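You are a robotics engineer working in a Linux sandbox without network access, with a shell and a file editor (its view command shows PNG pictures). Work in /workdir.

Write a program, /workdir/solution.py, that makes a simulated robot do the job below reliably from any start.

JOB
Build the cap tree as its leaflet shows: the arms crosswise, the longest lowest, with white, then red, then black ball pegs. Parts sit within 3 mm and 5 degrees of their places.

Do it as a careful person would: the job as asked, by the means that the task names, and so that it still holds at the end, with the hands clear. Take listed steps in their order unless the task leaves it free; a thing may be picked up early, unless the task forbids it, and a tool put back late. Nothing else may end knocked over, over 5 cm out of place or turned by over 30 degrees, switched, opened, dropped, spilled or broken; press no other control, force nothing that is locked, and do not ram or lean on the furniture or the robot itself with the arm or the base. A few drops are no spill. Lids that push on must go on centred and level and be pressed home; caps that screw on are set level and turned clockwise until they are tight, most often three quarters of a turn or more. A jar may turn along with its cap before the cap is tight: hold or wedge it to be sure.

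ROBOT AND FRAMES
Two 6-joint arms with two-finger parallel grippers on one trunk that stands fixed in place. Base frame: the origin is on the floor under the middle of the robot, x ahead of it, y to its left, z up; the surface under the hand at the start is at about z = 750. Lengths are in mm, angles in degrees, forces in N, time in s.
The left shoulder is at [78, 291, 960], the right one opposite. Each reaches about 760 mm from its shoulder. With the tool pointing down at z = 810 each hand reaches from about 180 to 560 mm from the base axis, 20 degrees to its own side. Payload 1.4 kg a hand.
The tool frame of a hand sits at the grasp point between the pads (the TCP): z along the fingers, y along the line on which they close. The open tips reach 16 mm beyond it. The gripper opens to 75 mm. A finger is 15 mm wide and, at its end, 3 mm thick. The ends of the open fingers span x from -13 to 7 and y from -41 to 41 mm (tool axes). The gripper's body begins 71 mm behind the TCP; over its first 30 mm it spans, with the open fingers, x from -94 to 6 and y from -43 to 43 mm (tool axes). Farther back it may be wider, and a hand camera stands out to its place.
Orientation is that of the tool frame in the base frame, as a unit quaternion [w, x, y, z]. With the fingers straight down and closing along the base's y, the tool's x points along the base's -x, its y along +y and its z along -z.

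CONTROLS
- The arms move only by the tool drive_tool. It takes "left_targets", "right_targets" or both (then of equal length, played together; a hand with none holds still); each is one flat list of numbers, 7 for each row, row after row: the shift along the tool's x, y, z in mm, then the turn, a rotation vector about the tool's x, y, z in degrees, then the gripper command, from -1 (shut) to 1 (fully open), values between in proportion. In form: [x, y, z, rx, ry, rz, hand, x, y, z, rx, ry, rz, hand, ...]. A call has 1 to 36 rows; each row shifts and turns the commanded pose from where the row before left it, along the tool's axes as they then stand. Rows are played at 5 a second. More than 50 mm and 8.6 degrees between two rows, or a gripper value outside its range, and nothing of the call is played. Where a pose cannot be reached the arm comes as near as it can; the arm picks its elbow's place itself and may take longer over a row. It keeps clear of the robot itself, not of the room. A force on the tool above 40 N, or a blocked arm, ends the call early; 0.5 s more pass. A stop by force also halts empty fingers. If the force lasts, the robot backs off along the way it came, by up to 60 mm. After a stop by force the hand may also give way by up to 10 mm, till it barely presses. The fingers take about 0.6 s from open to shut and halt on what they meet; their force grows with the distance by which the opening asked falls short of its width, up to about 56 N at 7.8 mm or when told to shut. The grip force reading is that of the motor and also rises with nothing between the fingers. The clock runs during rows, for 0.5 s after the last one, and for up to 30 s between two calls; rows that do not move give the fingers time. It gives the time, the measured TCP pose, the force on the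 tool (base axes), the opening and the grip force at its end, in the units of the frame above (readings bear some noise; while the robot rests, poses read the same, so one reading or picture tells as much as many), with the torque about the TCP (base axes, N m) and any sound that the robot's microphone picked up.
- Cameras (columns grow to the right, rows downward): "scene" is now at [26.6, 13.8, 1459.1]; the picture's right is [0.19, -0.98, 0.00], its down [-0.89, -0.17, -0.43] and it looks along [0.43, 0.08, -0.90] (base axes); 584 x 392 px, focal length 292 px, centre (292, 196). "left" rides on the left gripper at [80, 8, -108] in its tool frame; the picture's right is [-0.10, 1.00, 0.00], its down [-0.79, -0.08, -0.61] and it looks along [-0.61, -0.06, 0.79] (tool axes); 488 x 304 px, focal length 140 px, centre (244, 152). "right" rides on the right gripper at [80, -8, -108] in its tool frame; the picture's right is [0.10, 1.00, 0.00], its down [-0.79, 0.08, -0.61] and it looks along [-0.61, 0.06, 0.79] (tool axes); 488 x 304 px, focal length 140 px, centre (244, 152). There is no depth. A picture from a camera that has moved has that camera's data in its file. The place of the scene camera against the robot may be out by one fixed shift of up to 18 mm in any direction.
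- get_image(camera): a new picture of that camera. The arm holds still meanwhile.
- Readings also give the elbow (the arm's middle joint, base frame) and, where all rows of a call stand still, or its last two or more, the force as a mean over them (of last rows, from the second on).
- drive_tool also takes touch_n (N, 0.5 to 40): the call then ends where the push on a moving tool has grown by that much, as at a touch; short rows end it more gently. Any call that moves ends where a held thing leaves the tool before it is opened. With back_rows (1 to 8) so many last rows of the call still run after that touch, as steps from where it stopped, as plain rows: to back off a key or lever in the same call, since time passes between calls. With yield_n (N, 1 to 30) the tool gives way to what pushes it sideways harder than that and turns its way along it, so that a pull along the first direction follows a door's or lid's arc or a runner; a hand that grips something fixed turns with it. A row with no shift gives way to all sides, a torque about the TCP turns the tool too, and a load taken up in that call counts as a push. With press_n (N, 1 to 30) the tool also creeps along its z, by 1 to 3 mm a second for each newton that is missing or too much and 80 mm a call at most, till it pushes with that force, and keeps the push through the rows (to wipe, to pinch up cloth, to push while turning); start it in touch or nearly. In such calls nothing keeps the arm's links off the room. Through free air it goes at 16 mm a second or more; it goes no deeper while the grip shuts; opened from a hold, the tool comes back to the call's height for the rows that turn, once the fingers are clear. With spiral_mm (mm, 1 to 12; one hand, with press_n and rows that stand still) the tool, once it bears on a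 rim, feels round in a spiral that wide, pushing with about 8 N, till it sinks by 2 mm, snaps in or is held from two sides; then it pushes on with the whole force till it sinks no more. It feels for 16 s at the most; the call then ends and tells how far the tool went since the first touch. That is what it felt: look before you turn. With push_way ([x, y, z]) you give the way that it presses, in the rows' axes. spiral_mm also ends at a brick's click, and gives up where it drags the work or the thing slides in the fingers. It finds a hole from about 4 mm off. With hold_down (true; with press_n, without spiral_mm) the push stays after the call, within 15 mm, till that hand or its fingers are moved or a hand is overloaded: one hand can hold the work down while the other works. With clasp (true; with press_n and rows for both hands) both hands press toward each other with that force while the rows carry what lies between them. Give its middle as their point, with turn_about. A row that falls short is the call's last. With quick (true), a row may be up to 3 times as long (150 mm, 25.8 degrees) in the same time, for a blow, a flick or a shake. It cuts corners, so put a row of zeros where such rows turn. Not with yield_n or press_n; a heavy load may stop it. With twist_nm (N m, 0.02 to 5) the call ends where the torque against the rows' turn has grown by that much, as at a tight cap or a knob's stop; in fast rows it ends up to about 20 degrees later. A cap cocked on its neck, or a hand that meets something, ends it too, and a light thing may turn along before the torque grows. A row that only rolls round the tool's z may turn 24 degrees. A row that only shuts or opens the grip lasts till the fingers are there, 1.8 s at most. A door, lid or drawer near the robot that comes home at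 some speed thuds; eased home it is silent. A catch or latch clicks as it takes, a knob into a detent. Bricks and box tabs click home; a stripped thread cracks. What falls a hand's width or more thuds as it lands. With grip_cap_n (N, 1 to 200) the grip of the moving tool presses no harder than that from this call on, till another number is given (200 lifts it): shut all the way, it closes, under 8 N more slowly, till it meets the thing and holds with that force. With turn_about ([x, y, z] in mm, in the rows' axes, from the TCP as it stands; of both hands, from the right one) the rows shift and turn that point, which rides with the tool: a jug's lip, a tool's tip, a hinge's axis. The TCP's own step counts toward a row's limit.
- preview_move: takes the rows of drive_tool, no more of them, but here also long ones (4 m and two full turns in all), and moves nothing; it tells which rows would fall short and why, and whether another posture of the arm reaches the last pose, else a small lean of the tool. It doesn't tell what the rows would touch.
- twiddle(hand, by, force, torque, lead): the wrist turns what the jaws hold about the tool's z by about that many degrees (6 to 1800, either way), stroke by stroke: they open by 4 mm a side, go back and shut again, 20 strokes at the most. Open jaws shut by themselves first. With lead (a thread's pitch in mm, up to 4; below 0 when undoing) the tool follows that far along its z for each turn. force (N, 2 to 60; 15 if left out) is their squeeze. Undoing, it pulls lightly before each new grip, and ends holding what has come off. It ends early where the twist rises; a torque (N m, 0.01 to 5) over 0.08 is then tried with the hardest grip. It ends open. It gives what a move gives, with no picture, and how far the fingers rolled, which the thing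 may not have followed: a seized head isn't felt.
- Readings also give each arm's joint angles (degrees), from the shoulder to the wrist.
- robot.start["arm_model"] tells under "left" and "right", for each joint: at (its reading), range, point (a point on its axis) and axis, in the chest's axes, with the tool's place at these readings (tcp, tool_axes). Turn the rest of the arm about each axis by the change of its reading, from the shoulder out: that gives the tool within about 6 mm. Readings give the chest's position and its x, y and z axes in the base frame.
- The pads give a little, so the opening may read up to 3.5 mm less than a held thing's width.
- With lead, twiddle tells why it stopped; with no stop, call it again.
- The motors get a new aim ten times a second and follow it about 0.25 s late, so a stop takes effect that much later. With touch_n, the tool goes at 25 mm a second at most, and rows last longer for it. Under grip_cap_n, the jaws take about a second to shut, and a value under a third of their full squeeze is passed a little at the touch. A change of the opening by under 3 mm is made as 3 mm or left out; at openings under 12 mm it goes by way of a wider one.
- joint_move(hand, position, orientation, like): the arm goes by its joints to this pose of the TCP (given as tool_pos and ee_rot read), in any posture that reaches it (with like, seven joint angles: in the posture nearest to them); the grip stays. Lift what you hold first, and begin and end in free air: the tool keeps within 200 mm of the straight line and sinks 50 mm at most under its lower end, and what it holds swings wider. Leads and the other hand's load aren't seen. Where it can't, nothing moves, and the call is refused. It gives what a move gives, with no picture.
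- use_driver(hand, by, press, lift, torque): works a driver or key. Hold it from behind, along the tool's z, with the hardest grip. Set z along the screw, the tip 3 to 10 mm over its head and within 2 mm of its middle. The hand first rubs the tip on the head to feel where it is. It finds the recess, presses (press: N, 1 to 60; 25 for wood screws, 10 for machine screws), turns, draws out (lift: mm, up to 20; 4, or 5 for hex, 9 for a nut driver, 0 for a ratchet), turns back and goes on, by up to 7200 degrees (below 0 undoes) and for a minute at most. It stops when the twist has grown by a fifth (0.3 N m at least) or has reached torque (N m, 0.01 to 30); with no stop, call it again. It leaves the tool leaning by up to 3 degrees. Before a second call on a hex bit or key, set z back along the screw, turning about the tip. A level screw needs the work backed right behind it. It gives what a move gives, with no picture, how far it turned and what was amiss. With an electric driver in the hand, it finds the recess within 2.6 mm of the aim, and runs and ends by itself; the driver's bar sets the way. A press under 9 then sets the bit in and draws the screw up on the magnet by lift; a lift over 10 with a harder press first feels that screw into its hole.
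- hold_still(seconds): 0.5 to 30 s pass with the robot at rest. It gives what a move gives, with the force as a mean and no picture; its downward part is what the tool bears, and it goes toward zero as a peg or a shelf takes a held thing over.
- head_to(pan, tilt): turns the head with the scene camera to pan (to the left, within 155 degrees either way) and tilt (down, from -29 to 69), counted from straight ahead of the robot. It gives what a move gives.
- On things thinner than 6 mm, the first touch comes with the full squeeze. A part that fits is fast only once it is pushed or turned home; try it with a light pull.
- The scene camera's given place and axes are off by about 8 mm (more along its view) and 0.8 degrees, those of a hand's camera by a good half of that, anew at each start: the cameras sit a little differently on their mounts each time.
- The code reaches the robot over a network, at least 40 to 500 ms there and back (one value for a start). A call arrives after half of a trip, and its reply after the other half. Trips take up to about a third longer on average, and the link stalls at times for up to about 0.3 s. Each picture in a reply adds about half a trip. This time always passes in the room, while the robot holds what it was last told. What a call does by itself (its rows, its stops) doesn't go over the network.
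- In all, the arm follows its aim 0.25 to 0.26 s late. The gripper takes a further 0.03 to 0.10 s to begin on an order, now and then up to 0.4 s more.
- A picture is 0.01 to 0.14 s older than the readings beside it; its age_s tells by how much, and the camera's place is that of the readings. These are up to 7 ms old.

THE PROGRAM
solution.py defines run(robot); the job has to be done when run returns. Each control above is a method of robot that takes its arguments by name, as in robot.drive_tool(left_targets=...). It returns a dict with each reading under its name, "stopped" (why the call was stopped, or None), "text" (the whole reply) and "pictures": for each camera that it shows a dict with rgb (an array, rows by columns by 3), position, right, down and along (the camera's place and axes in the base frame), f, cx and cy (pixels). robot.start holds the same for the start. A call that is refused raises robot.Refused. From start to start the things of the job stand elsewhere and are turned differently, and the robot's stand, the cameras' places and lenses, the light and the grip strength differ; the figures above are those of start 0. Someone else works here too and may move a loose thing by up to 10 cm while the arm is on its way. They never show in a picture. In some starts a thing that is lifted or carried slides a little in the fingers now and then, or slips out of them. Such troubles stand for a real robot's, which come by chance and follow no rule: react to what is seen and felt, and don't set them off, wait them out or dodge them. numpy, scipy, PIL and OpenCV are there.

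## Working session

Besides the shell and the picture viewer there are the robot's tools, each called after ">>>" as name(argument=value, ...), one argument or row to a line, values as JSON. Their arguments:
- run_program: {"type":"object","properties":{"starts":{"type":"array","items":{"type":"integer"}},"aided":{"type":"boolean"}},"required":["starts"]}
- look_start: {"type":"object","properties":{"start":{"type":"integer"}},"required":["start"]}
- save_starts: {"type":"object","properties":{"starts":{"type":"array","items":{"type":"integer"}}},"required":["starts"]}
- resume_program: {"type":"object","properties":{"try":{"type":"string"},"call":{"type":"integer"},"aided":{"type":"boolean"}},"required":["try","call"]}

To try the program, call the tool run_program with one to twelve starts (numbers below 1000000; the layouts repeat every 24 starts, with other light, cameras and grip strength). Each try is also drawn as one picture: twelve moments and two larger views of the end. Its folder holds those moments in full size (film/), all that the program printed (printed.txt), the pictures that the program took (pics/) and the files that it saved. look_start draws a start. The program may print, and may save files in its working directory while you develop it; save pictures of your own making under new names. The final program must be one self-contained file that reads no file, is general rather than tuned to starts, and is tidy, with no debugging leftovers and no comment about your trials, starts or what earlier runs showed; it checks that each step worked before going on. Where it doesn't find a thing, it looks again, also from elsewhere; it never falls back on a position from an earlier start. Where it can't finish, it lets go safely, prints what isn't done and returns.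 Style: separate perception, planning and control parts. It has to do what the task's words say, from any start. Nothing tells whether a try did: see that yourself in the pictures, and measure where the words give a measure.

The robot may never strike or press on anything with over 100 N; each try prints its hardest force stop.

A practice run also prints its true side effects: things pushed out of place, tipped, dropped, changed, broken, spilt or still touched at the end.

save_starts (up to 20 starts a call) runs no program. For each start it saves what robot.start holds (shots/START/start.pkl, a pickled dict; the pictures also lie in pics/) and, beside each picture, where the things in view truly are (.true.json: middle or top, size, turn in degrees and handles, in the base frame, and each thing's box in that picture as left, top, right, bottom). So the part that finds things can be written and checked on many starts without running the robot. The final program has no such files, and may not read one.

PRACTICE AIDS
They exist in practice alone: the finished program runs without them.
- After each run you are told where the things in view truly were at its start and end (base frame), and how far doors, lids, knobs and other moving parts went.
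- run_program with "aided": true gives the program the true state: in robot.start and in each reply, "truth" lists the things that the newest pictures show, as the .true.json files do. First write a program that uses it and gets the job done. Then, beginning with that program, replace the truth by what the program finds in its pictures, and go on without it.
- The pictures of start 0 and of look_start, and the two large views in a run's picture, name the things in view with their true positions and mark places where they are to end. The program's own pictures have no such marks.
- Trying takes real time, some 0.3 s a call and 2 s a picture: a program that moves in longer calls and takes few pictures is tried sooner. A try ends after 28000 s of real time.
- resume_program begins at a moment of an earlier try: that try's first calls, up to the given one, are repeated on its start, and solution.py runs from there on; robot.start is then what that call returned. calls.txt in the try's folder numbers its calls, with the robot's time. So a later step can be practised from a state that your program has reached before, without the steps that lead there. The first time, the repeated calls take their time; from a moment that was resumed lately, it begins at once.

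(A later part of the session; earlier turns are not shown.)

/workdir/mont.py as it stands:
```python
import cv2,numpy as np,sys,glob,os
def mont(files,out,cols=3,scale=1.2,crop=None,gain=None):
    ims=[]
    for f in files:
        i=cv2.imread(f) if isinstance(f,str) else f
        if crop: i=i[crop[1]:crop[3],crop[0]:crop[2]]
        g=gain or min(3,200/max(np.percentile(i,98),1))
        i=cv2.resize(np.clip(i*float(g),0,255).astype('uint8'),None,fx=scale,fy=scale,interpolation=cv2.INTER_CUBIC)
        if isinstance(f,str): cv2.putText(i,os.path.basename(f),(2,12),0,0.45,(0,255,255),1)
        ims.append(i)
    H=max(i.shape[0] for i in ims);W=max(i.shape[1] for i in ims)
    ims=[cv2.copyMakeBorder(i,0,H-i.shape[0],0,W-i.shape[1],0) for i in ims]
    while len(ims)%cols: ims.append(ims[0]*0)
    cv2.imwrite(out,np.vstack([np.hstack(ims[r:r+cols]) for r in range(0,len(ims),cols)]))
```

View /workdir/m.png

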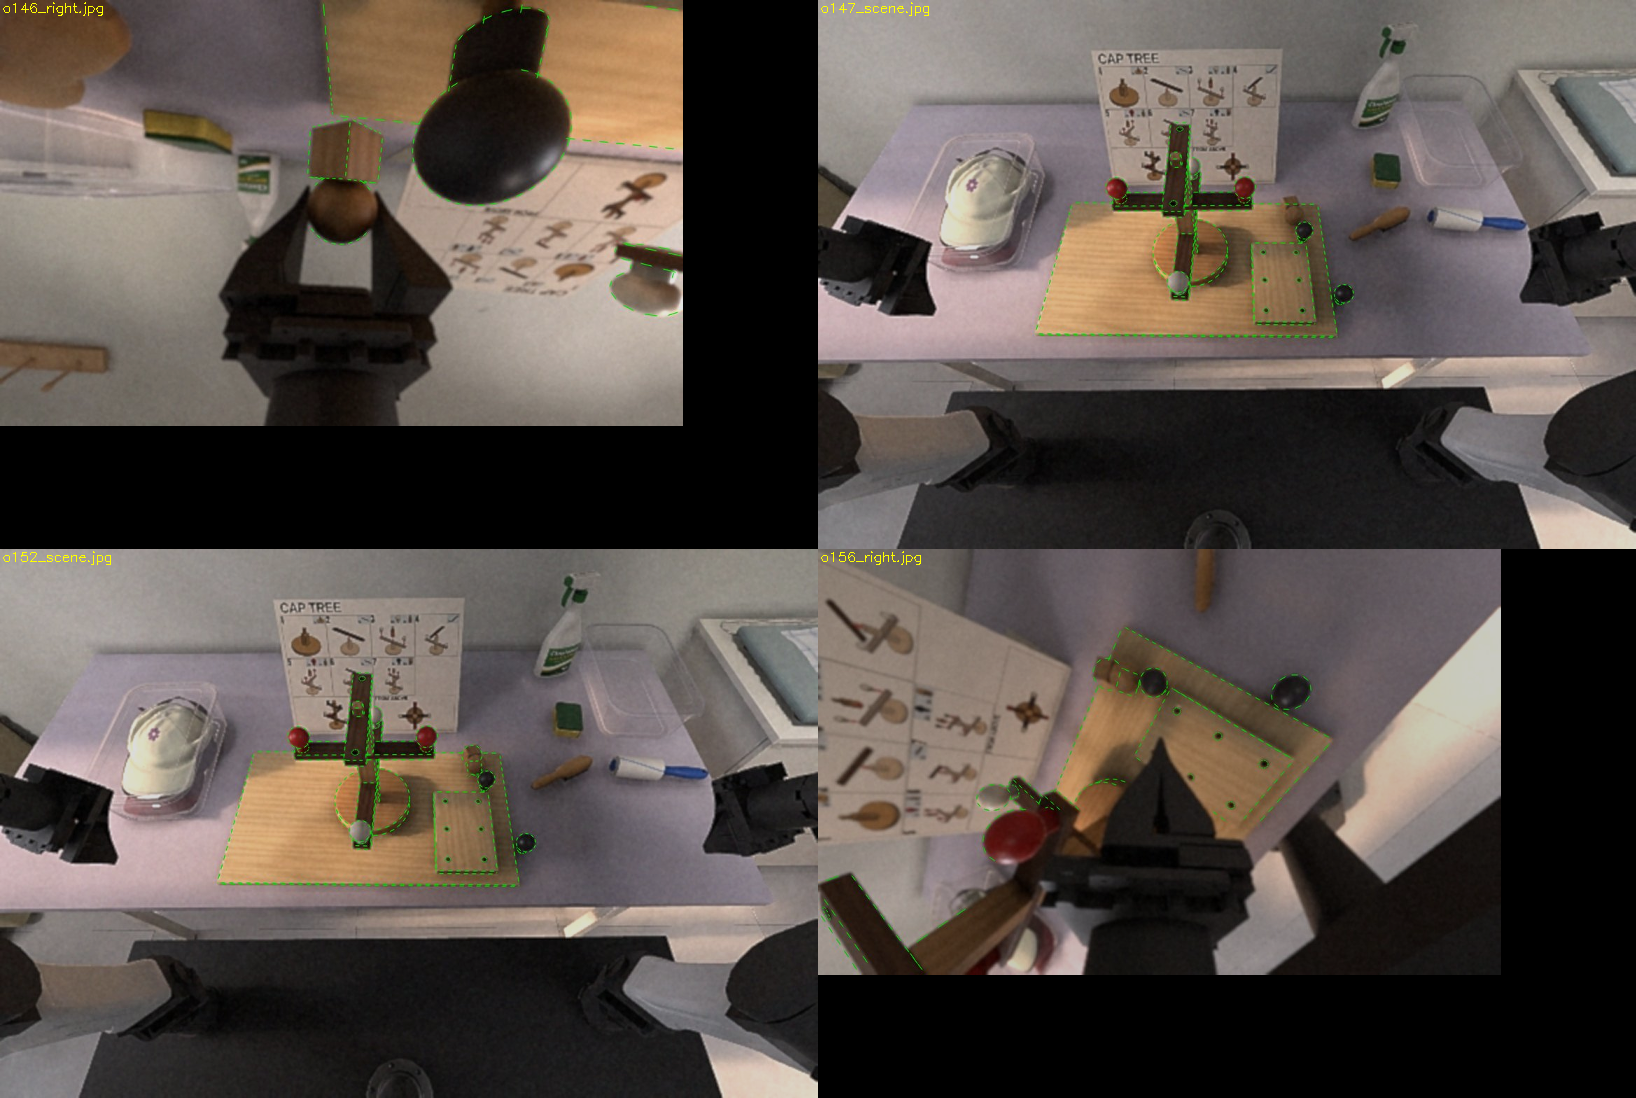

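```bash
cd /workdir && echo == 23; awk '/^look 60/{n++} n>=1' runs/020_start23/log.txt | head -22 | cut -c1-190; echo == 29;  awk '/MOVE medium arm/{n++} n>=1' runs/020_start29/log.txt | grep -v "^play.*lag \[ *-\?[0-2]\.[0-9]* \+-\?[0-2]\.[0-9]* \+-\?[0-2]\.[0-9]* .*False\|cands" | head -75 | cut -c1-190
```

```text
== 23
look 60 right t546 reg 0.67 bb:91/26 la:77/90 ma:75/63 sa:88/62 bb:74/84 bb:89/94 wp:84/91
   recapture white peg here 15.9 0.85 best 16.0 0.85 c0.91 [-0.6  0.6 -0.6 -0.8  0.5  0.1] False
   after white peg off [ 0.5 -2.1  3.4  0.2  1.9  0. ] bt 0.6 true 0 relerr [ 1.7 -1.4  3.6  0.4  1.2]
PLAN ma 1.6 bb 0.0 rp 0.1 rp 0.3 sa 5.0 tt 0.5 bp 0.4 bp 1.8
MOVE medium arm [384.5 350.5 764.7] left cost 1.6 direct griptilt 25 op 51 z [ 40. -15. -90.] [-12. -40. -91.]
play left 3 {} lag [-0.  -2.3 -0.1  0.  -0.  -0.2] F [0.  0.9 1. ] gap 51.80 False
play right 27 {} lag [-1.3  1.1 -0.2  0.2 -0.2 -0.6] F [1.9 0.  0.8] gap 55.00 False
play left 10 {} lag [-0.4 -0.4 -1.2  0.4  0.1 -0.1] F [-2.   0.1  0. ] gap 51.80 False
look 61 left t558 reg 0.78 bb:78/96 la:79/98 ff:81/77 ma:82/92 sa:86/82 bb:82/99 bb:88/81 tt:47/75 wp:77/90 rp:93/69 bp:93/54 bp:90/66
   recapture medium arm here 34.3 0.83 best 34.3 0.83 c0.93 [ 1.8 -0.7 -1.5  0.  -0.3  0.1] False
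   confirm q0.82 c0.93 medium arm [384.5 350.6 764.6] tilt 0 err [ 3.6  2.3 -0.4 -0.8  0.4]
play left 4 {} lag [ 0.2 -2.1 -0.7  0.2 -0.3 -0.4] F [-1.2  0.3  1.5] gap 51.80 False
play left 1 {} lag [ 0.4 -2.   0.7  0.2 -0.3 -0.1] F [-0.7 -0.1 -0.1] gap 51.80 False
look 62 left t561 reg 0.77 bb:76/99 la:75/98 ff:76/76 ma:77/84 sa:81/78 bb:89/99 bb:95/95 tt:59/86 wp:84/89 rp:94/79 bp:90/66
   recapture medium arm here 32.0 0.76 best 35.0 0.78 c0.84 [ 1.6 -0.5 -1.1  0.5 -0.4  0.1] False
   confirm q0.77 c0.84 medium arm [384.1 350.6 764.5] tilt 0 err [ 3.5  2.4 -0.5 -0.8  0.4]
play left 3 {} lag [ 0.1 -1.2 -0.6  0.2 -0.3  0.2] F [-2.4  0.8  0.4] gap 51.80 False
play left 1 {} lag [ 0.1 -1.5 -0.8  0.3 -0.3  0.3] F [-2.2 -1.   0.1] gap 51.80 False
play left 3 {} lag [-1.7 -2.1 -0.8  0.1  0.2 -0.1] F [0.8 0.6 3.2] gap 33.10 False
play left 3 {} lag [ 0.4 -2.1  0.7  0.1 -0.1 -0.2] F [-0.3 -0.9 -0.9] gap 0.00 stopped in row 3 (left hand): the held thing left the tool; the commanded pose is now the measured one
play left 3 {} lag [ 3.4  1.3 -7.2  0.3 -1.  -0.5] F [-9.6  0.7 30.5] gap 0.00 False
TROUBLE the left hand met something
== 29
MOVE medium arm [382.8 418.5 757.3] left cost 19.2 SHOVE stop [303.  412.9 750.1] t1 griptilt 22 op 0 z [ 14.  33. -93.] [ 14.  33. -93.]
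look 67 left t591 reg 0.53 bb:86/99 ma:37/17? sa:81/86
   recapture medium arm here 0.3 0.38 best 9.2 0.50 c0.23 [-50.4 -12.5  -2.8  -4.8  -0.3  -2.4] False
   confirm q0.38 c0.18 medium arm [382.8 418.5 757.3] tilt 1 err [ 1.2  1.3  0.3 -0.1  1.2]
TROUBLE the medium arm is not where it was
look 68 scene t595 reg 0.75 bb:75/95 la:84/85 ff:72/96 sa:86/83 bb:62/96 bb:83/69 tt:52/88 wp:93/99 rp:72/89 rp:85/91 wp:67/89 bp:89/67
   take in 0.73 medium arm [380.  415.  757.2] tilt 0 err [-1.5 -2.2  0.2  0.   0. ]
look 69 left t602 reg 0.70 bb:91/97 la:76/91 ff:63/99 ma:77/57 sa:76/90 bb:96/99 wp:65/56
look 70 left t604 reg 0.74 bb:91/99 ma:75/88 sa:66/91
look 71 right t612 reg 0.80 bb:90/94 la:84/89 ff:67/98 bb:90/81 tt:65/93 rp:84/89 rp:95/94 bp:83/77
look 72 right t616 reg 0.79 bb:84/95 ff:71/97 bb:75/67 tt:70/98 rp:82/90 rp:65/92 bp:78/72
look 73 right t622 reg 0.83 bb:88/93 bb:79/77 tt:79/91 rp:87/85
look 74 right t625 reg 0.80 bb:84/89 la:89/90 ff:73/95 bb:84/99 tt:77/98 wp:79/92 rp:85/81 rp:90/86 bp:86/67
   take in 0.72 black peg [ 452.9 -116.3  800.2] tilt 0 err [ 0.1 -0.5  0.7  0.   0.1]
PLAN ma 40.0 bb 8.2 rp 0.4 rp 1.5 sa 1.0 tt 0.7 bp 2.8 bp 0.5
MOVE medium arm [382.5 418.  757.4] left cost 23.7 SHOVE stop [292.8 411.5 750.4] t0 griptilt 22 op 0 z [ 14.  35. -93.] [ 14.  35. -93.]
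look 75 left t647 reg 0.51 bb:86/98 ma:39/30? sa:83/88
   recapture medium arm here 4.3 0.39 best 40.9 0.64 c0.19 [52.  -3.9 -4.2 -3.2  1.3 -0.9] False
   confirm q0.39 c0.30 medium arm [382.6 418.  757.4] tilt 0 err [0.7 0.8 0.4 0.1 0.1]
TROUBLE the medium arm is not where it was
look 76 scene t652 reg 0.75 bb:75/97 la:84/85 ff:72/96 sa:86/85 bb:61/95 bb:82/70 tt:54/87 wp:92/98 rp:64/86 rp:76/91 wp:67/92 bp:89/67 bp:84/57
   take in 0.72 medium arm [380.2 415.  757.2] tilt 0 err [-1.5 -2.1  0.2  0.   0. ]
look 77 left t658 reg 0.70 bb:88/98 la:76/88 ff:62/99 sa:56/94 bb:80/99 wp:77/96
look 78 left t660 reg 0.61 bb:92/98 ff:60/91 ma:62/86 sa:71/94
look 79 right t669 reg 0.78 bb:89/97 la:91/66 ff:60/97 bb:96/99 bb:79/76 tt:51/95 rp:80/89 rp:77/88 wp:68/88 bp:85/73 bp:83/68
look 80 right t671 reg 0.76 bb:75/96 tt:76/97 rp:85/87 rp:69/90 bp:82/68 bp:84/43
PLAN ma 18.9 bb 8.2 rp 0.4 rp 1.5 sa 1.0 tt 0.7 bp 2.7 bp 0.5
MOVE medium arm [383.5 420.1 757.5] left cost 15.3 direct griptilt 50 op 51 z [ 76.   6. -64.] [  3. -77. -64.]
look 81 left t708 reg 0.65 bb:73/25 la:71/98 ff:69/73 ma:77/79 sa:70/71 bb:68/3? wp:70/78
   recapture medium arm here 45.0 0.77 best 45.3 0.77 c0.79 [ 0.1 -0.2  0.  -0.3 -0.2 -0.2] False
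   confirm q0.77 c0.79 medium arm [383.  420.  757.5] tilt 0 err [1.2 2.8 0.5 0.1 0.2]
play left 3 {} lag [ -0.1  -2.1 -16.3  -0.2  -0.5  -0.6] F [-1.   0.5  0.5] gap 52.10 True
TROUBLE the left hand met something
PLAN ma 19.3 bb 8.2 rp 0.4 rp 1.5 sa 1.4 tt 0.7 bp 2.7 bp 0.5
MOVE medium arm [383.  420.  757.5] left cost 15.8 direct griptilt 50 op 51 z [ 77.   6. -64.] [  3. -77. -64.]
look 82 left t726 reg 0.69 bb:71/21 la:71/97 ff:79/67 ma:78/76 sa:73/64 bb:68/6? wp:69/75
   recapture medium arm here 45.9 0.79 best 46.1 0.79 c0.77 [ 0.1 -0.1 -0.  -0.  -0.1 -0.1] False
   confirm q0.79 c0.77 medium arm [382.9 419.9 757.4] tilt 0 err [1.1 2.8 0.4 0.  0.3]
look 83 left t729 reg 0.67 bb:63/8 la:73/96 ff:82/73 ma:73/32 sa:77/46 bb:80/3 wp:70/76
   recapture medium arm here 36.5 0.73 best 36.4 0.73 c0.32 [ 0.1  0.1  0.1  0.2 -0.1 -0. ] False
   confirm q0.73 c0.32 medium arm [382.6 420.1 757.5] tilt 0 err [0.9 2.9 0.5 0.  0.3]
play left 2 {} lag [ -1.   -3.  -10.3  -0.4   0.1   0.1] F [0.2 0.  1. ] gap 52.10 True
TROUBLE the left hand met something
PLAN ma 21.3 bb 8.2 rp 0.4 rp 1.5 sa 1.8 tt 0.7 bp 2.7 bp 0.5
MOVE medium arm [382.6 420.1 757.5] left cost 17.8 direct griptilt 50 op 51 z [ 77.   5. -64.] [  3. -77. -64.]
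look 84 left t747 reg 0.70 bb:67/19 la:72/97 ff:75/66 ma:78/75 sa:71/67 bb:81/2 wp:70/72
   recapture medium arm here 45.1 0.78 best 45.1 0.78 c0.76 [ 0.1 -0.2 -0.  -0.2 -0.1 -0.1] False
   confirm q0.78 c0.76 medium arm [382.8 420.  757.4] tilt 0 err [0.9 2.8 0.4 0.  0.4]
look 85 left t750 reg 0.70 bb:62/7 la:73/96 ff:79/67 ma:76/36 sa:78/54 bb:83/3 wp:76/78
   recapture medium arm here 39.5 0.77 best 39.8 0.77 c0.37 [-0.1  0.2  0.1 -0.  -0.1  0.1] False
   confirm q0.77 c0.37 medium arm [382.6 420.1 757.5] tilt 0 err [0.8 2.9 0.5 0.  0.4]
play left 3 {} lag [ 3.1  1.7  1.6  0.5 -0.7  0. ] F [-0.3 -0.6 -1.9] gap 33.20 False
look 86 left t758 reg 0.71 bb:86/19 la:72/96 ff:62/66 sa:74/51 bb:66/7? wp:71/78
   recapture medium arm here 22.6 0.66 best 23.3 0.63 c0.91 [-0.9  1.1  4.6  1.8 -2.1  0.4] False
   held medium arm [379.  419.6 779. ] tilt 0 err [ 0.3  2.3  1.   0.3 -0.3]
look 87 left t771 reg 0.71 bb:70/72 la:82/94 ff:82/96 bb:90/93 bb:44/7? tt:78/45 wp:78/83 rp:76/72 rp:74/79 wp:76/96 bp:83/34 bp:68/72
   recapture medium arm here 32.6 0.78 best 33.1 0.78 c0.88 [-0.6 -0.2 -0.5  0.1  0.9 -0.3] False
   in hand q0.78 c0.88 [-0.6 -0.1 -0.4  0.1  0.7 -0.3] False
   watch medium arm off [-3.   0.4 78.1  0.5  0.   0.7] bt 0.9 true 0 relerr [ 0.6 -0.6  0.1 -0.1 -0. ]
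   recapture foot here 99.6 0.77 best 99.5 0.77 c0.49 [ 0.   0.1  0.   0.3  0.1 -0.1] False
look 88 left t775 reg 0.74 bb:72/59 la:79/92 ff:77/97 bb:94/91 tt:74/37 wp:85/76 rp:79/77 wp:68/91 bp:83/72
   recapture medium arm here 30.9 0.77 best 31.2 0.77 c0.80 [-0.7 -0.1 -0.5  0.1  0.6 -0.4] False
   in hand q0.77 c0.80 [-0.7 -0.1 -0.4  0.1  0.5 -0.4] False
   watch medium arm off [-1.2 -1.1 42.8  0.1 -0.1 -0.1] bt 0.8 true 0 relerr [ 0.4 -0.  -0.2  0.1  0.1]
look 89 left t779 reg 0.75 bb:69/60 la:80/93 ff:75/97 bb:94/91 tt:73/42 wp:85/68 rp:71/77 wp:76/88 bp:80/78
   recapture medium arm here 33.6 0.79 best 34.1 0.79 c0.81 [-0.7 -0.3 -0.5  0.1  0.9 -0.4] False
   in hand q0.79 c0.80 [-0.7 -0.3 -0.4  0.1  0.7 -0.3] False
   watch medium arm off [ 1.5 -0.9 36.  -0.2 -0.1  0. ] bt 0.8 true 0 relerr [0.1 0.1 0.  0.3 0.1]
   ready medium arm off [ 0.4  0.4 35.5  0.2  0.1 -0. ] bt 0.8 true 0 relerr [ 1.   1.5 -0.5  0.2 -0.1]
   probe medium arm off [ 0.6  0.1 26.4 -0.3 -0.4 -0.1] bt 0.8 true 1 relerr [ 0.2  1.2 -0.6  0.1  1.4]
look 90 left t787 reg 0.77 bb:75/59 la:80/92 ff:71/96 bb:95/97 bb:76/52 tt:69/33 wp:85/69 rp:75/78 wp:77/89 bp:79/78
   recapture medium arm here 31.6 0.78 best 32.2 0.78 c0.84 [-0.6 -0.2 -0.5  0.1  0.7 -0.3] False
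   in hand q0.78 c0.85 [-0.6 -0.1 -0.4  0.1  0.5 -0.3] False
   watch medium arm off [ 0.  -2.1 26.9 -0.4 -0.3 -0.3] bt 0.8 true 1 relerr [-0.4 -1.  -0.1 -0.1  1.4]
   lower 19.90 20.04
```

```bash
cd /workdir && awk '/^look 62/{n++} n>=1' runs/020_start23/log.txt | sed -n 9,20p | cut -c1-220; python3 - <<'E'
from mont import *
r='runs/020_start29/'
mont([r+'o067_left.jpg',r+'o075_left.jpg',r+'o081_left.jpg',r+'o085_left.jpg'],'m.png',2,0.8)
E
ls runs/020_start29/*.pkl; grep -n "reach\|short" runs/020_start29/calls.txt | head
```

```text
TROUBLE the left hand met something
TROUBLE the medium arm slipped out of the fingers
play left 3 {} lag [-15.7  -7.1  -4.7  -1.7   3.9  -0.2] F [-5.   5.2 27.2] gap 51.90 False
play left 6 {} lag [-2.3 -1.2  8.7 -0.5  1.1  0.2] F [ 2.5 -0.8 -1.9] gap 52.40 False
play left 11 {} lag [-0.7 -4.  11.  -0.3  0.9  0.5] F [ 0.  -0.8 -0.3] gap 52.40 False
play left 5 {} lag [ 0.2 -0.6  8.9 -0.1  0.9  0.4] F [-0.9 -0.9  0.1] gap 52.40 False
TROUBLE the left arm met something on its way
play left 3 {} lag [-0.2 -2.   0.6 -0.3 -0.1  0.2] F [-0.6 -0.7 -1.1] gap 52.40 False
look 63 scene t582 reg 0.69 bb:73/93 la:75/82 ff:66/98 sa:67/82 bb:63/98 bb:54/98 tt:45/84 wp:59/87 rp:70/86 wp:93/99 rp:60/82 bp:89/60 bp:82/46
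   cands medium arm(392,346,766 t2) 0.61 0.81 26;
   take in 0.71 medium arm [392.6 346.8 765.1] tilt 0 err [ 1.1  0.7  0.1 -0.8  0. ]
play left 25 {} lag [ 1.  -0.6 -0.4 -0.5  0.3  0.4] F [-2.3 -0.3  0.4] gap 52.40 False
runs/020_start29/states1.pkl
runs/020_start29/states2.pkl
runs/020_start29/states3.pkl
runs/020_start29/states4.pkl
runs/020_start29/statet106.pkl
runs/020_start29/statet13.pkl
runs/020_start29/statet67.pkl
runs/020_start29/statet75.pkl
runs/020_start29/statet81.pkl
runs/020_start29/statet83.pkl
```

View /workdir/m.png

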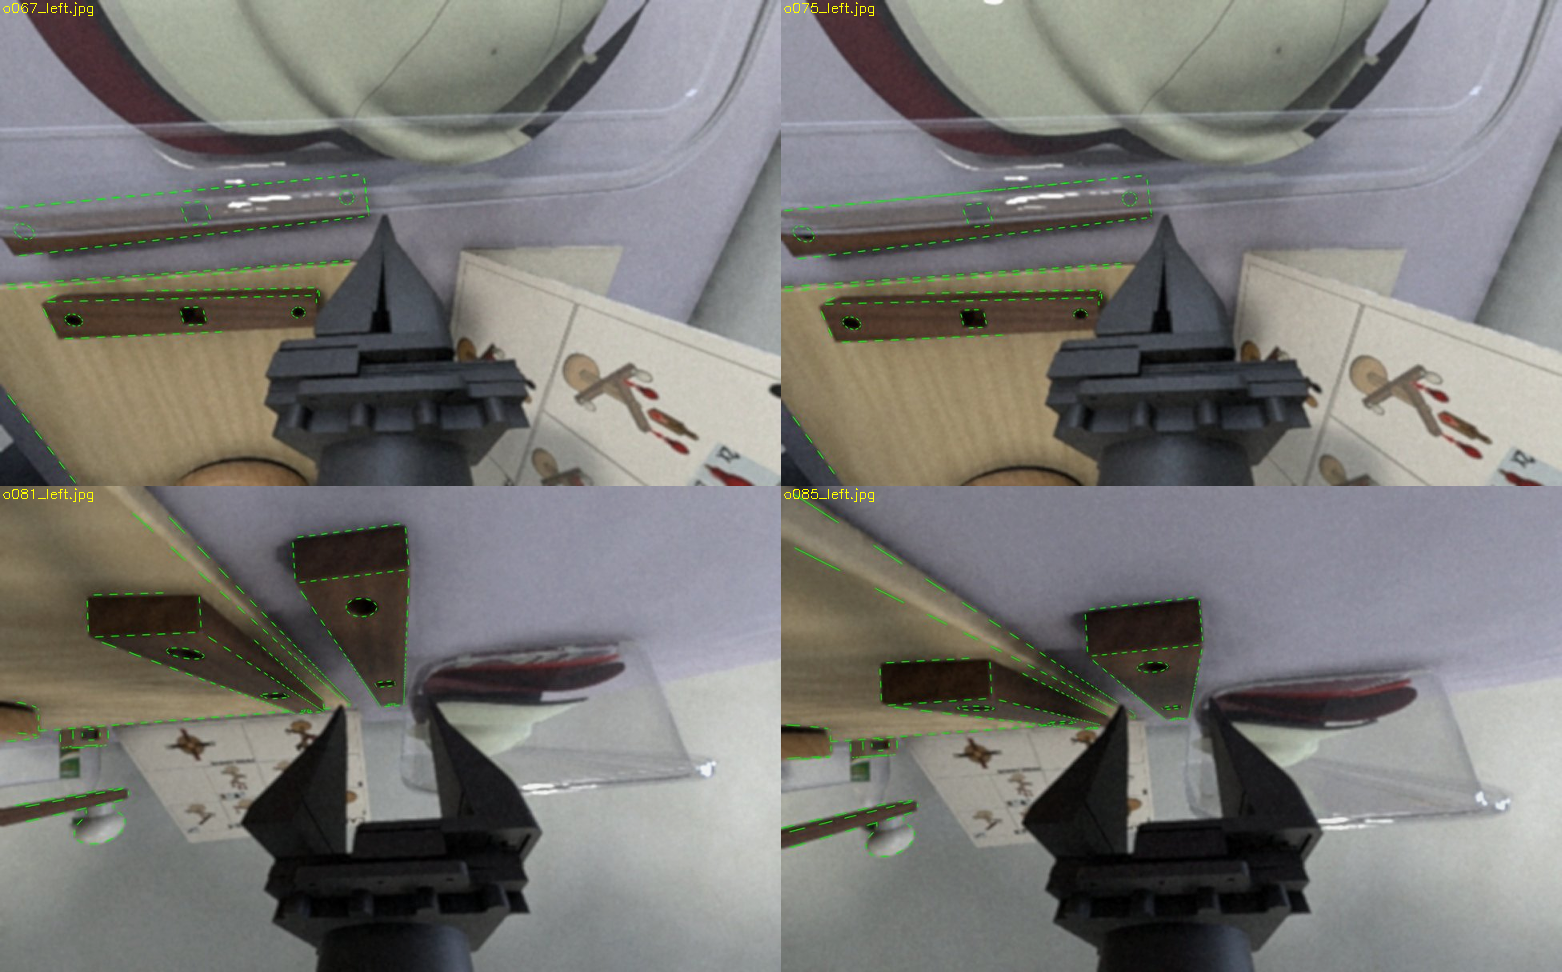

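```bash
cd /workdir && grep -v "^play\|cands\|recapture\|in hand\|lower" runs/020_start18/log.txt | awk '/^look 33/{n++} n>=1' | grep -v "^look" | awk '/MOVE medium/{exit} {print}' | cut -c1-170 | head -60; echo; grep -v "^play\|cands\|in hand\|lower\|watch\|ready\|probe" runs/020_start18/log.txt | awk '/MOVE red peg/{n++} n>=1' | head -24 | cut -c1-170;  python3 - <<'E'
from mont import *
r='runs/020_start18/'
mont([glob.glob(r+'o%03d_*'%k)[0] for k in (36,57,102,103,112,118)],'m.png',3,0.55)
E
```

```text
   watch white peg off [-0.1  0.1 24.4  0.3 -0.1 -0. ] bt 2.7 true 2 relerr [ 0.3  2.4  0.5  0.4 -0.9]
   watch white peg off [ 0.   1.  16.9 -0.2 -0.2  0. ] bt 2.7 true 2 relerr [ 0.4  1.6  0.9  0.4 -1.3]
   ready white peg off [ 0.5  0.3 16.8  0.2  0.3 -0. ] bt 2.7 true 2 relerr [ 0.2  0.6  0.8  0.4 -1.6]
   probe white peg off [ 0.6 -0.1  7.1  0.3 -0.  -0. ] bt 2.7 true 2 relerr [ 0.1  1.2  1.2  0.4 -0.9]
   watch white peg off [ 0.4  0.9  7.6  0.5 -0.1 -0. ] bt 2.8 true 2 relerr [-0.1  2.2  1.   0.4 -0.9]
   down white peg off [ 0.6 -0.4 -0.6 -0.  -0.2 -0. ] bt 2.8 true 3 relerr [ 0.4 -0.3  0.8 -0.6 -0.2]
   after white peg off [ 1.3 -2.8 -3.8  0.1  2.1  0. ] bt 1.2 true 2 relerr [ 1.3 -2.2  0.8 -0.8  1.9]
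TROUBLE the white peg does not sit right
PLAN wp 0.0 wp 0.2 ma 0.6 bb 0.1 rp 1.1 rp 0.7 sa 3.6 tt 0.3 bp 0.1 bp 2.0
MOVE white peg [443.1 114.4 886.5] left cost 0.0 direct griptilt 29 op 55 z [ 35.  32. -88.] [ 40.  31. -86.]
   confirm q0.74 c0.65 white peg [442.7 115.3 887.2] tilt 3 err [0.2 0.3 0.7 0.  1.1]
   confirm q0.79 c0.58 white peg [442.9 115.2 887.1] tilt 3 err [0.2 0.3 0.6 0.  1.8]
   held white peg [444.5 114.6 927.9] tilt 4 err [0.8 0.9 0.5 0.  0.9]
   watch white peg off [-1.2  1.2 56.6  0.5 -0.  -0. ] bt 2.8 true 2 relerr [-0.9  0.8  3.7  0.5  0.6]
   watch white peg off [ 1.5  0.2 24.8  0.2 -0.3  0. ] bt 2.9 true 2 relerr [-0.3  0.1  2.9  0.5 -0.3]
   watch white peg off [ 1.4 -0.6 16.2  0.  -0.2  0. ] bt 3.1 true 2 relerr [-1.4  0.4  2.1  0.5 -0.1]
   ready white peg off [ 0.4 -0.5 16.7 -0.1  0.1 -0. ] bt 3.1 true 2 relerr [-1.3  1.6  2.6  0.5  0.2]
   probe white peg off [-1.2 -0.6  6.2 -0.1  0.1 -0. ] bt 3.1 true 2 relerr [-1.8  0.5  2.1  0.5  0.2]
   watch white peg off [-0.4 -0.7  5.6 -0.1  0.2 -0. ] bt 3.2 true 2 relerr [-1.   0.5  1.7  0.4  0.2]
   down white peg off [-0.7  0.5  1.9 -0.2 -0.1  0. ] bt 3.2 true 2 relerr [-1.5  1.7  2.   0.4 -0.9]
   after white peg off [-0.6 -0.8 -0.1 -0.5  2.  -0. ] bt 1.7 true 2 relerr [-0.5  1.   3.   0.7  1.9]
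PLAN wp 0.2 ma 0.6 bb 0.1 rp 1.2 rp 0.7 sa 3.7 tt 0.4 bp 0.1 bp 2.0
MOVE white peg [ 414.2 -184.3  800.4] right cost 0.2 direct griptilt 20 op 55 z [ 32. -11. -94.] [-32.  13. -94.]
   confirm q0.57 c0.94 white peg [ 413.4 -184.4  800.4] tilt 0 err [-0.8 -1.1  0.9 -0.   0.3]
   confirm q0.77 c0.74 white peg [ 413.1 -184.4  800.3] tilt 0 err [-0.8 -1.1  0.8 -0.   0.2]
   held white peg [ 411.8 -185.   826.1] tilt 0 err [-0.6 -0.6  0.5 -0.  -0.4]
   watch white peg off [ 3.1 -1.9 54.5  0.4  0.5 -0. ] bt 2.0 true 2 relerr [ 2.5 -2.5  2.2  0.7 -0.8]
   watch white peg off [ 0.   0.9 25.6  0.1  0.2 -0. ] bt 2.2 true 2 relerr [ 3.3 -2.6  2.7  0.8 -0.9]
   watch white peg off [-0.8 -0.4 17.6 -0.8  0.3  0. ] bt 2.3 true 2 relerr [ 2.5 -2.3  2.8  0.9 -0.2]
   ready white peg off [-0.3 -0.7 16.6 -0.3  0.1  0. ] bt 2.3 true 2 relerr [ 2.9 -1.9  1.8  0.9 -0.7]
   probe white peg off [ 1.1  3.2 12.9  0.8 -0.1 -0. ] bt 2.3 true 2 relerr [ 3.2 -1.5 -0.8  0.9 -6.6]
MISS white peg 0 0 0
   watch white peg off [ 1.6  4.5 18.6  1.9 -0.3 -0. ] bt 0.7 true 2 relerr [ 4.  -0.3  1.4  0.8 -3.2]
   cross q0.00 c0.02 n0 angle 83 [0. 0. 0. 0. 0. 0.] False
   crossed white peg off [ 0.1  0.7 18.6 -3.5  0.3  0. ] bt 0.6 true 2 relerr [ 2.9 -1.3  1.4  0.8 -0.7]
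TROUBLE the right hand met something
MOVE white peg [154.6  82.7 944.2] right cost 3.4 stop [ 241.2 -119.9  760.1] t0 griptilt 20 op 55 z [-30.  14. -94.] [ 29. -21. -93.]
   watch white peg off [-0.2  0.7 56.9 -0.5 -0.   0. ] bt 0.0 true 0 relerr [ 0.8 -1.1 -3.1  0.2 -0.5]
   watch white peg off [ 0.3 -0.4 24.4  0.1 -0.2 -0. ] bt 0.0 true 0 relerr [ 0.2 -1.5 -3.6  0.3 -1.7]
   watch white peg off [ 0.4 -0.6 17.   0.1 -0.2 -0. ] bt 0.0 true 0 relerr [ 0.3 -0.7 -3.   0.3 -1.8]
   ready white peg off [ 1.  -0.6 16.2 -0.1 -0.   0. ] bt 0.0 true 0 relerr [ 1.  -1.5 -2.9  0.3 -1.9]
   probe white peg off [ 0.2 -0.5  9.1 -0.1 -0.1  0. ] bt 0.0 true 0 relerr [ 0.1 -1.4 -2.9  0.3 -1.8]
TROUBLE the white peg is not seen in the hand
MOVE white peg [ 241.6 -121.4  844.8] right cost 18.1 stop [ 325.9 -287.   774.3] t73 griptilt 20 op 55 z [ 29. -21. -93.] [ 34.  86. -39.]
   watch white peg off [ 0.4 -2.6 41.9 -0.2  0.2  0.7] bt 0.0 true None relerr None
   watch white peg off [ 0.7 -0.7 11.3 -0.3  0.   0.1] bt 0.0 true None relerr None
   down white peg off [ 0.4 -0.2 -0.  -0.   0.   0. ] bt 0.0 true None relerr None
   after white peg off [ 0.6 -0.3 -0.1  0.   0.   0.1] bt 0.0 true None relerr None
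TROUBLE the white peg did not stay where it was put
   take in 0.71 white peg [ 372.9 -221.4  770. ] tilt 71 err [-0.8 -2.2  0.4 -0.  -1.3]
PLAN wp 36.8 ma 0.6 bb 0.1 rp 0.8 rp 0.8 sa 3.2 tt 0.5 bp 0.1 bp 2.2
MOVE white peg [ 372.9 -221.4  770. ] right cost 37.5 stop [ 283.6 -246.1  756.3] t72 griptilt 64 op 55 z [-38.  22. -90.] [ -6.  15. -99.]
   confirm q0.71 c0.89 white peg [ 373.3 -220.5  771.1] tilt 71 err [-0.2 -1.4  1.5 -0.  -1.2]
   confirm q0.64 c0.82 white peg [ 372.6 -220.7  768.8] tilt 73 err [-0.9 -1.5 -0.4 -0.   1. ]
   held white peg [ 370.3 -220.4  785.8] tilt 75 err [-1.2 -1.5 -0.  -0.   2.7]
   watch white peg off [ 1.   0.8 44.8  0.3 -0.1 -0.2] bt 0.0 true None relerr None
   watch white peg off [-0.3 -0.2 12.2 -0.   0.   0.1] bt 0.0 true None relerr None
   down white peg off [ 0.2 -0.7 -0.1 -0.1  0.1  0.2] bt 0.0 true None relerr None
   after white peg off [ 1.  -0.7  0.9 -0.8 -0.1 -0.3] bt 0.0 true None relerr None
PLAN wp 0.8 ma 0.6 bb 0.1 rp 0.8 rp 0.8 sa 3.2 tt 0.5 bp 0.2 bp 2.3

MOVE red peg [204.  -41.9 799.8] left cost 0.4 direct griptilt 20 op 55 z [ 33.   7. -94.] [ 31. -12. -94.]
look 102 left t1525 reg 0.73 bb:86/85 la:93/65 ff:75/85 ma:70/53 rp:89/76 wp:79/58
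   recapture red peg here 0.0 0.00 best 0.0 0.00 c0.00 [ 0. -0. -0.  0.  0.  0.] False
   confirm q0.00 c0.00 red peg [203.9 -41.9 799.8] tilt 0 err [-0.6  0.4  0.3 -0.   0.2]
TROUBLE the red peg is hidden from the left camera
PLAN rp 2.7 rp 0.9 sa 3.7 tt 0.5 bp 0.2 bp 2.4
MOVE red peg [203.9 -41.9 799.8] left cost 2.7 direct griptilt 24 op 55 z [ 23. -35. -91.] [ 36. -20. -91.]
look 103 left t1553 reg 0.72 bb:75/94 la:71/76 ff:81/71 bb:70/68 tt:84/65 bp:87/67 wp:81/40
   recapture red peg here 0.0 0.00 best 0.0 0.00 c0.00 [ 0.  0. -0.  0.  0.  0.] False
   confirm q0.00 c0.00 red peg [203.9 -42.  799.8] tilt 0 err [-0.6  0.4  0.3 -0.   0.2]
TROUBLE the red peg is hidden from the left camera
PLAN rp 1.9 rp 2.4 sa 3.2 tt 0.5 bp 0.2 bp 2.4
MOVE red peg [385.2 -45.5 802. ] right cost 1.9 direct griptilt 42 op 55 z [-35.  58. -74.] [ 46.  49. -74.]
look 104 right t1596 reg 0.77 bb:80/47 la:78/66 ff:80/68 sa:68/35 bb:91/65 tt:85/84 rp:82/78 rp:79/71 bp:80/75 bp:84/69
   recapture red peg here 15.0 0.79 best 17.0 0.85 c0.72 [  1.   -2.    1.1   1.5  -0.1 -15.4] False
   confirm q0.79 c0.71 red peg [385.1 -45.8 802. ] tilt 0 err [-0.3 -0.1  0.5 -0.   0.5]
look 105 right t1603 reg 0.73 bb:75/38 la:83/61 ff:81/71 sa:68/23 bb:91/69 tt:86/65 rp:82/72 rp:69/59 bp:83/78 bp:79/63
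   recapture red peg here 12.2 0.69 best 13.0 0.72 c0.57 [ 0.7 -1.1  0.7 -1.4 -1.  -0.5] False
   confirm q0.70 c0.59 red peg [385. -46. 802.] tilt 0 err [-0.1 -0.1  0.5 -0.   0.4]
look 106 right t1619 reg 0.73 bb:79/43 la:86/61 ff:74/53 sa:74/15 bb:92/17? tt:64/36 rp:83/76 bp:82/80 bp:67/53 wp:92/57
   recapture red peg here 10.8 0.72 best 11.2 0.73 c0.52 [ 1.9 -1.3  0.2  0.5  1.4  0.1] False
   held red peg [384.8 -45.1 824.4] tilt 1 err [ 0.8  0.8 -0.2 -0.   1.3]
look 107 right t1642 reg 0.72 bb:90/95 la:74/65 ma:80/69 sa:89/85 bb:71/81 wp:74/84
   recapture red peg here 15.8 0.87 best 16.1 0.88 c0.32 [-1.5  0.1 -0.1  0.  -1.6  0.4] False
```

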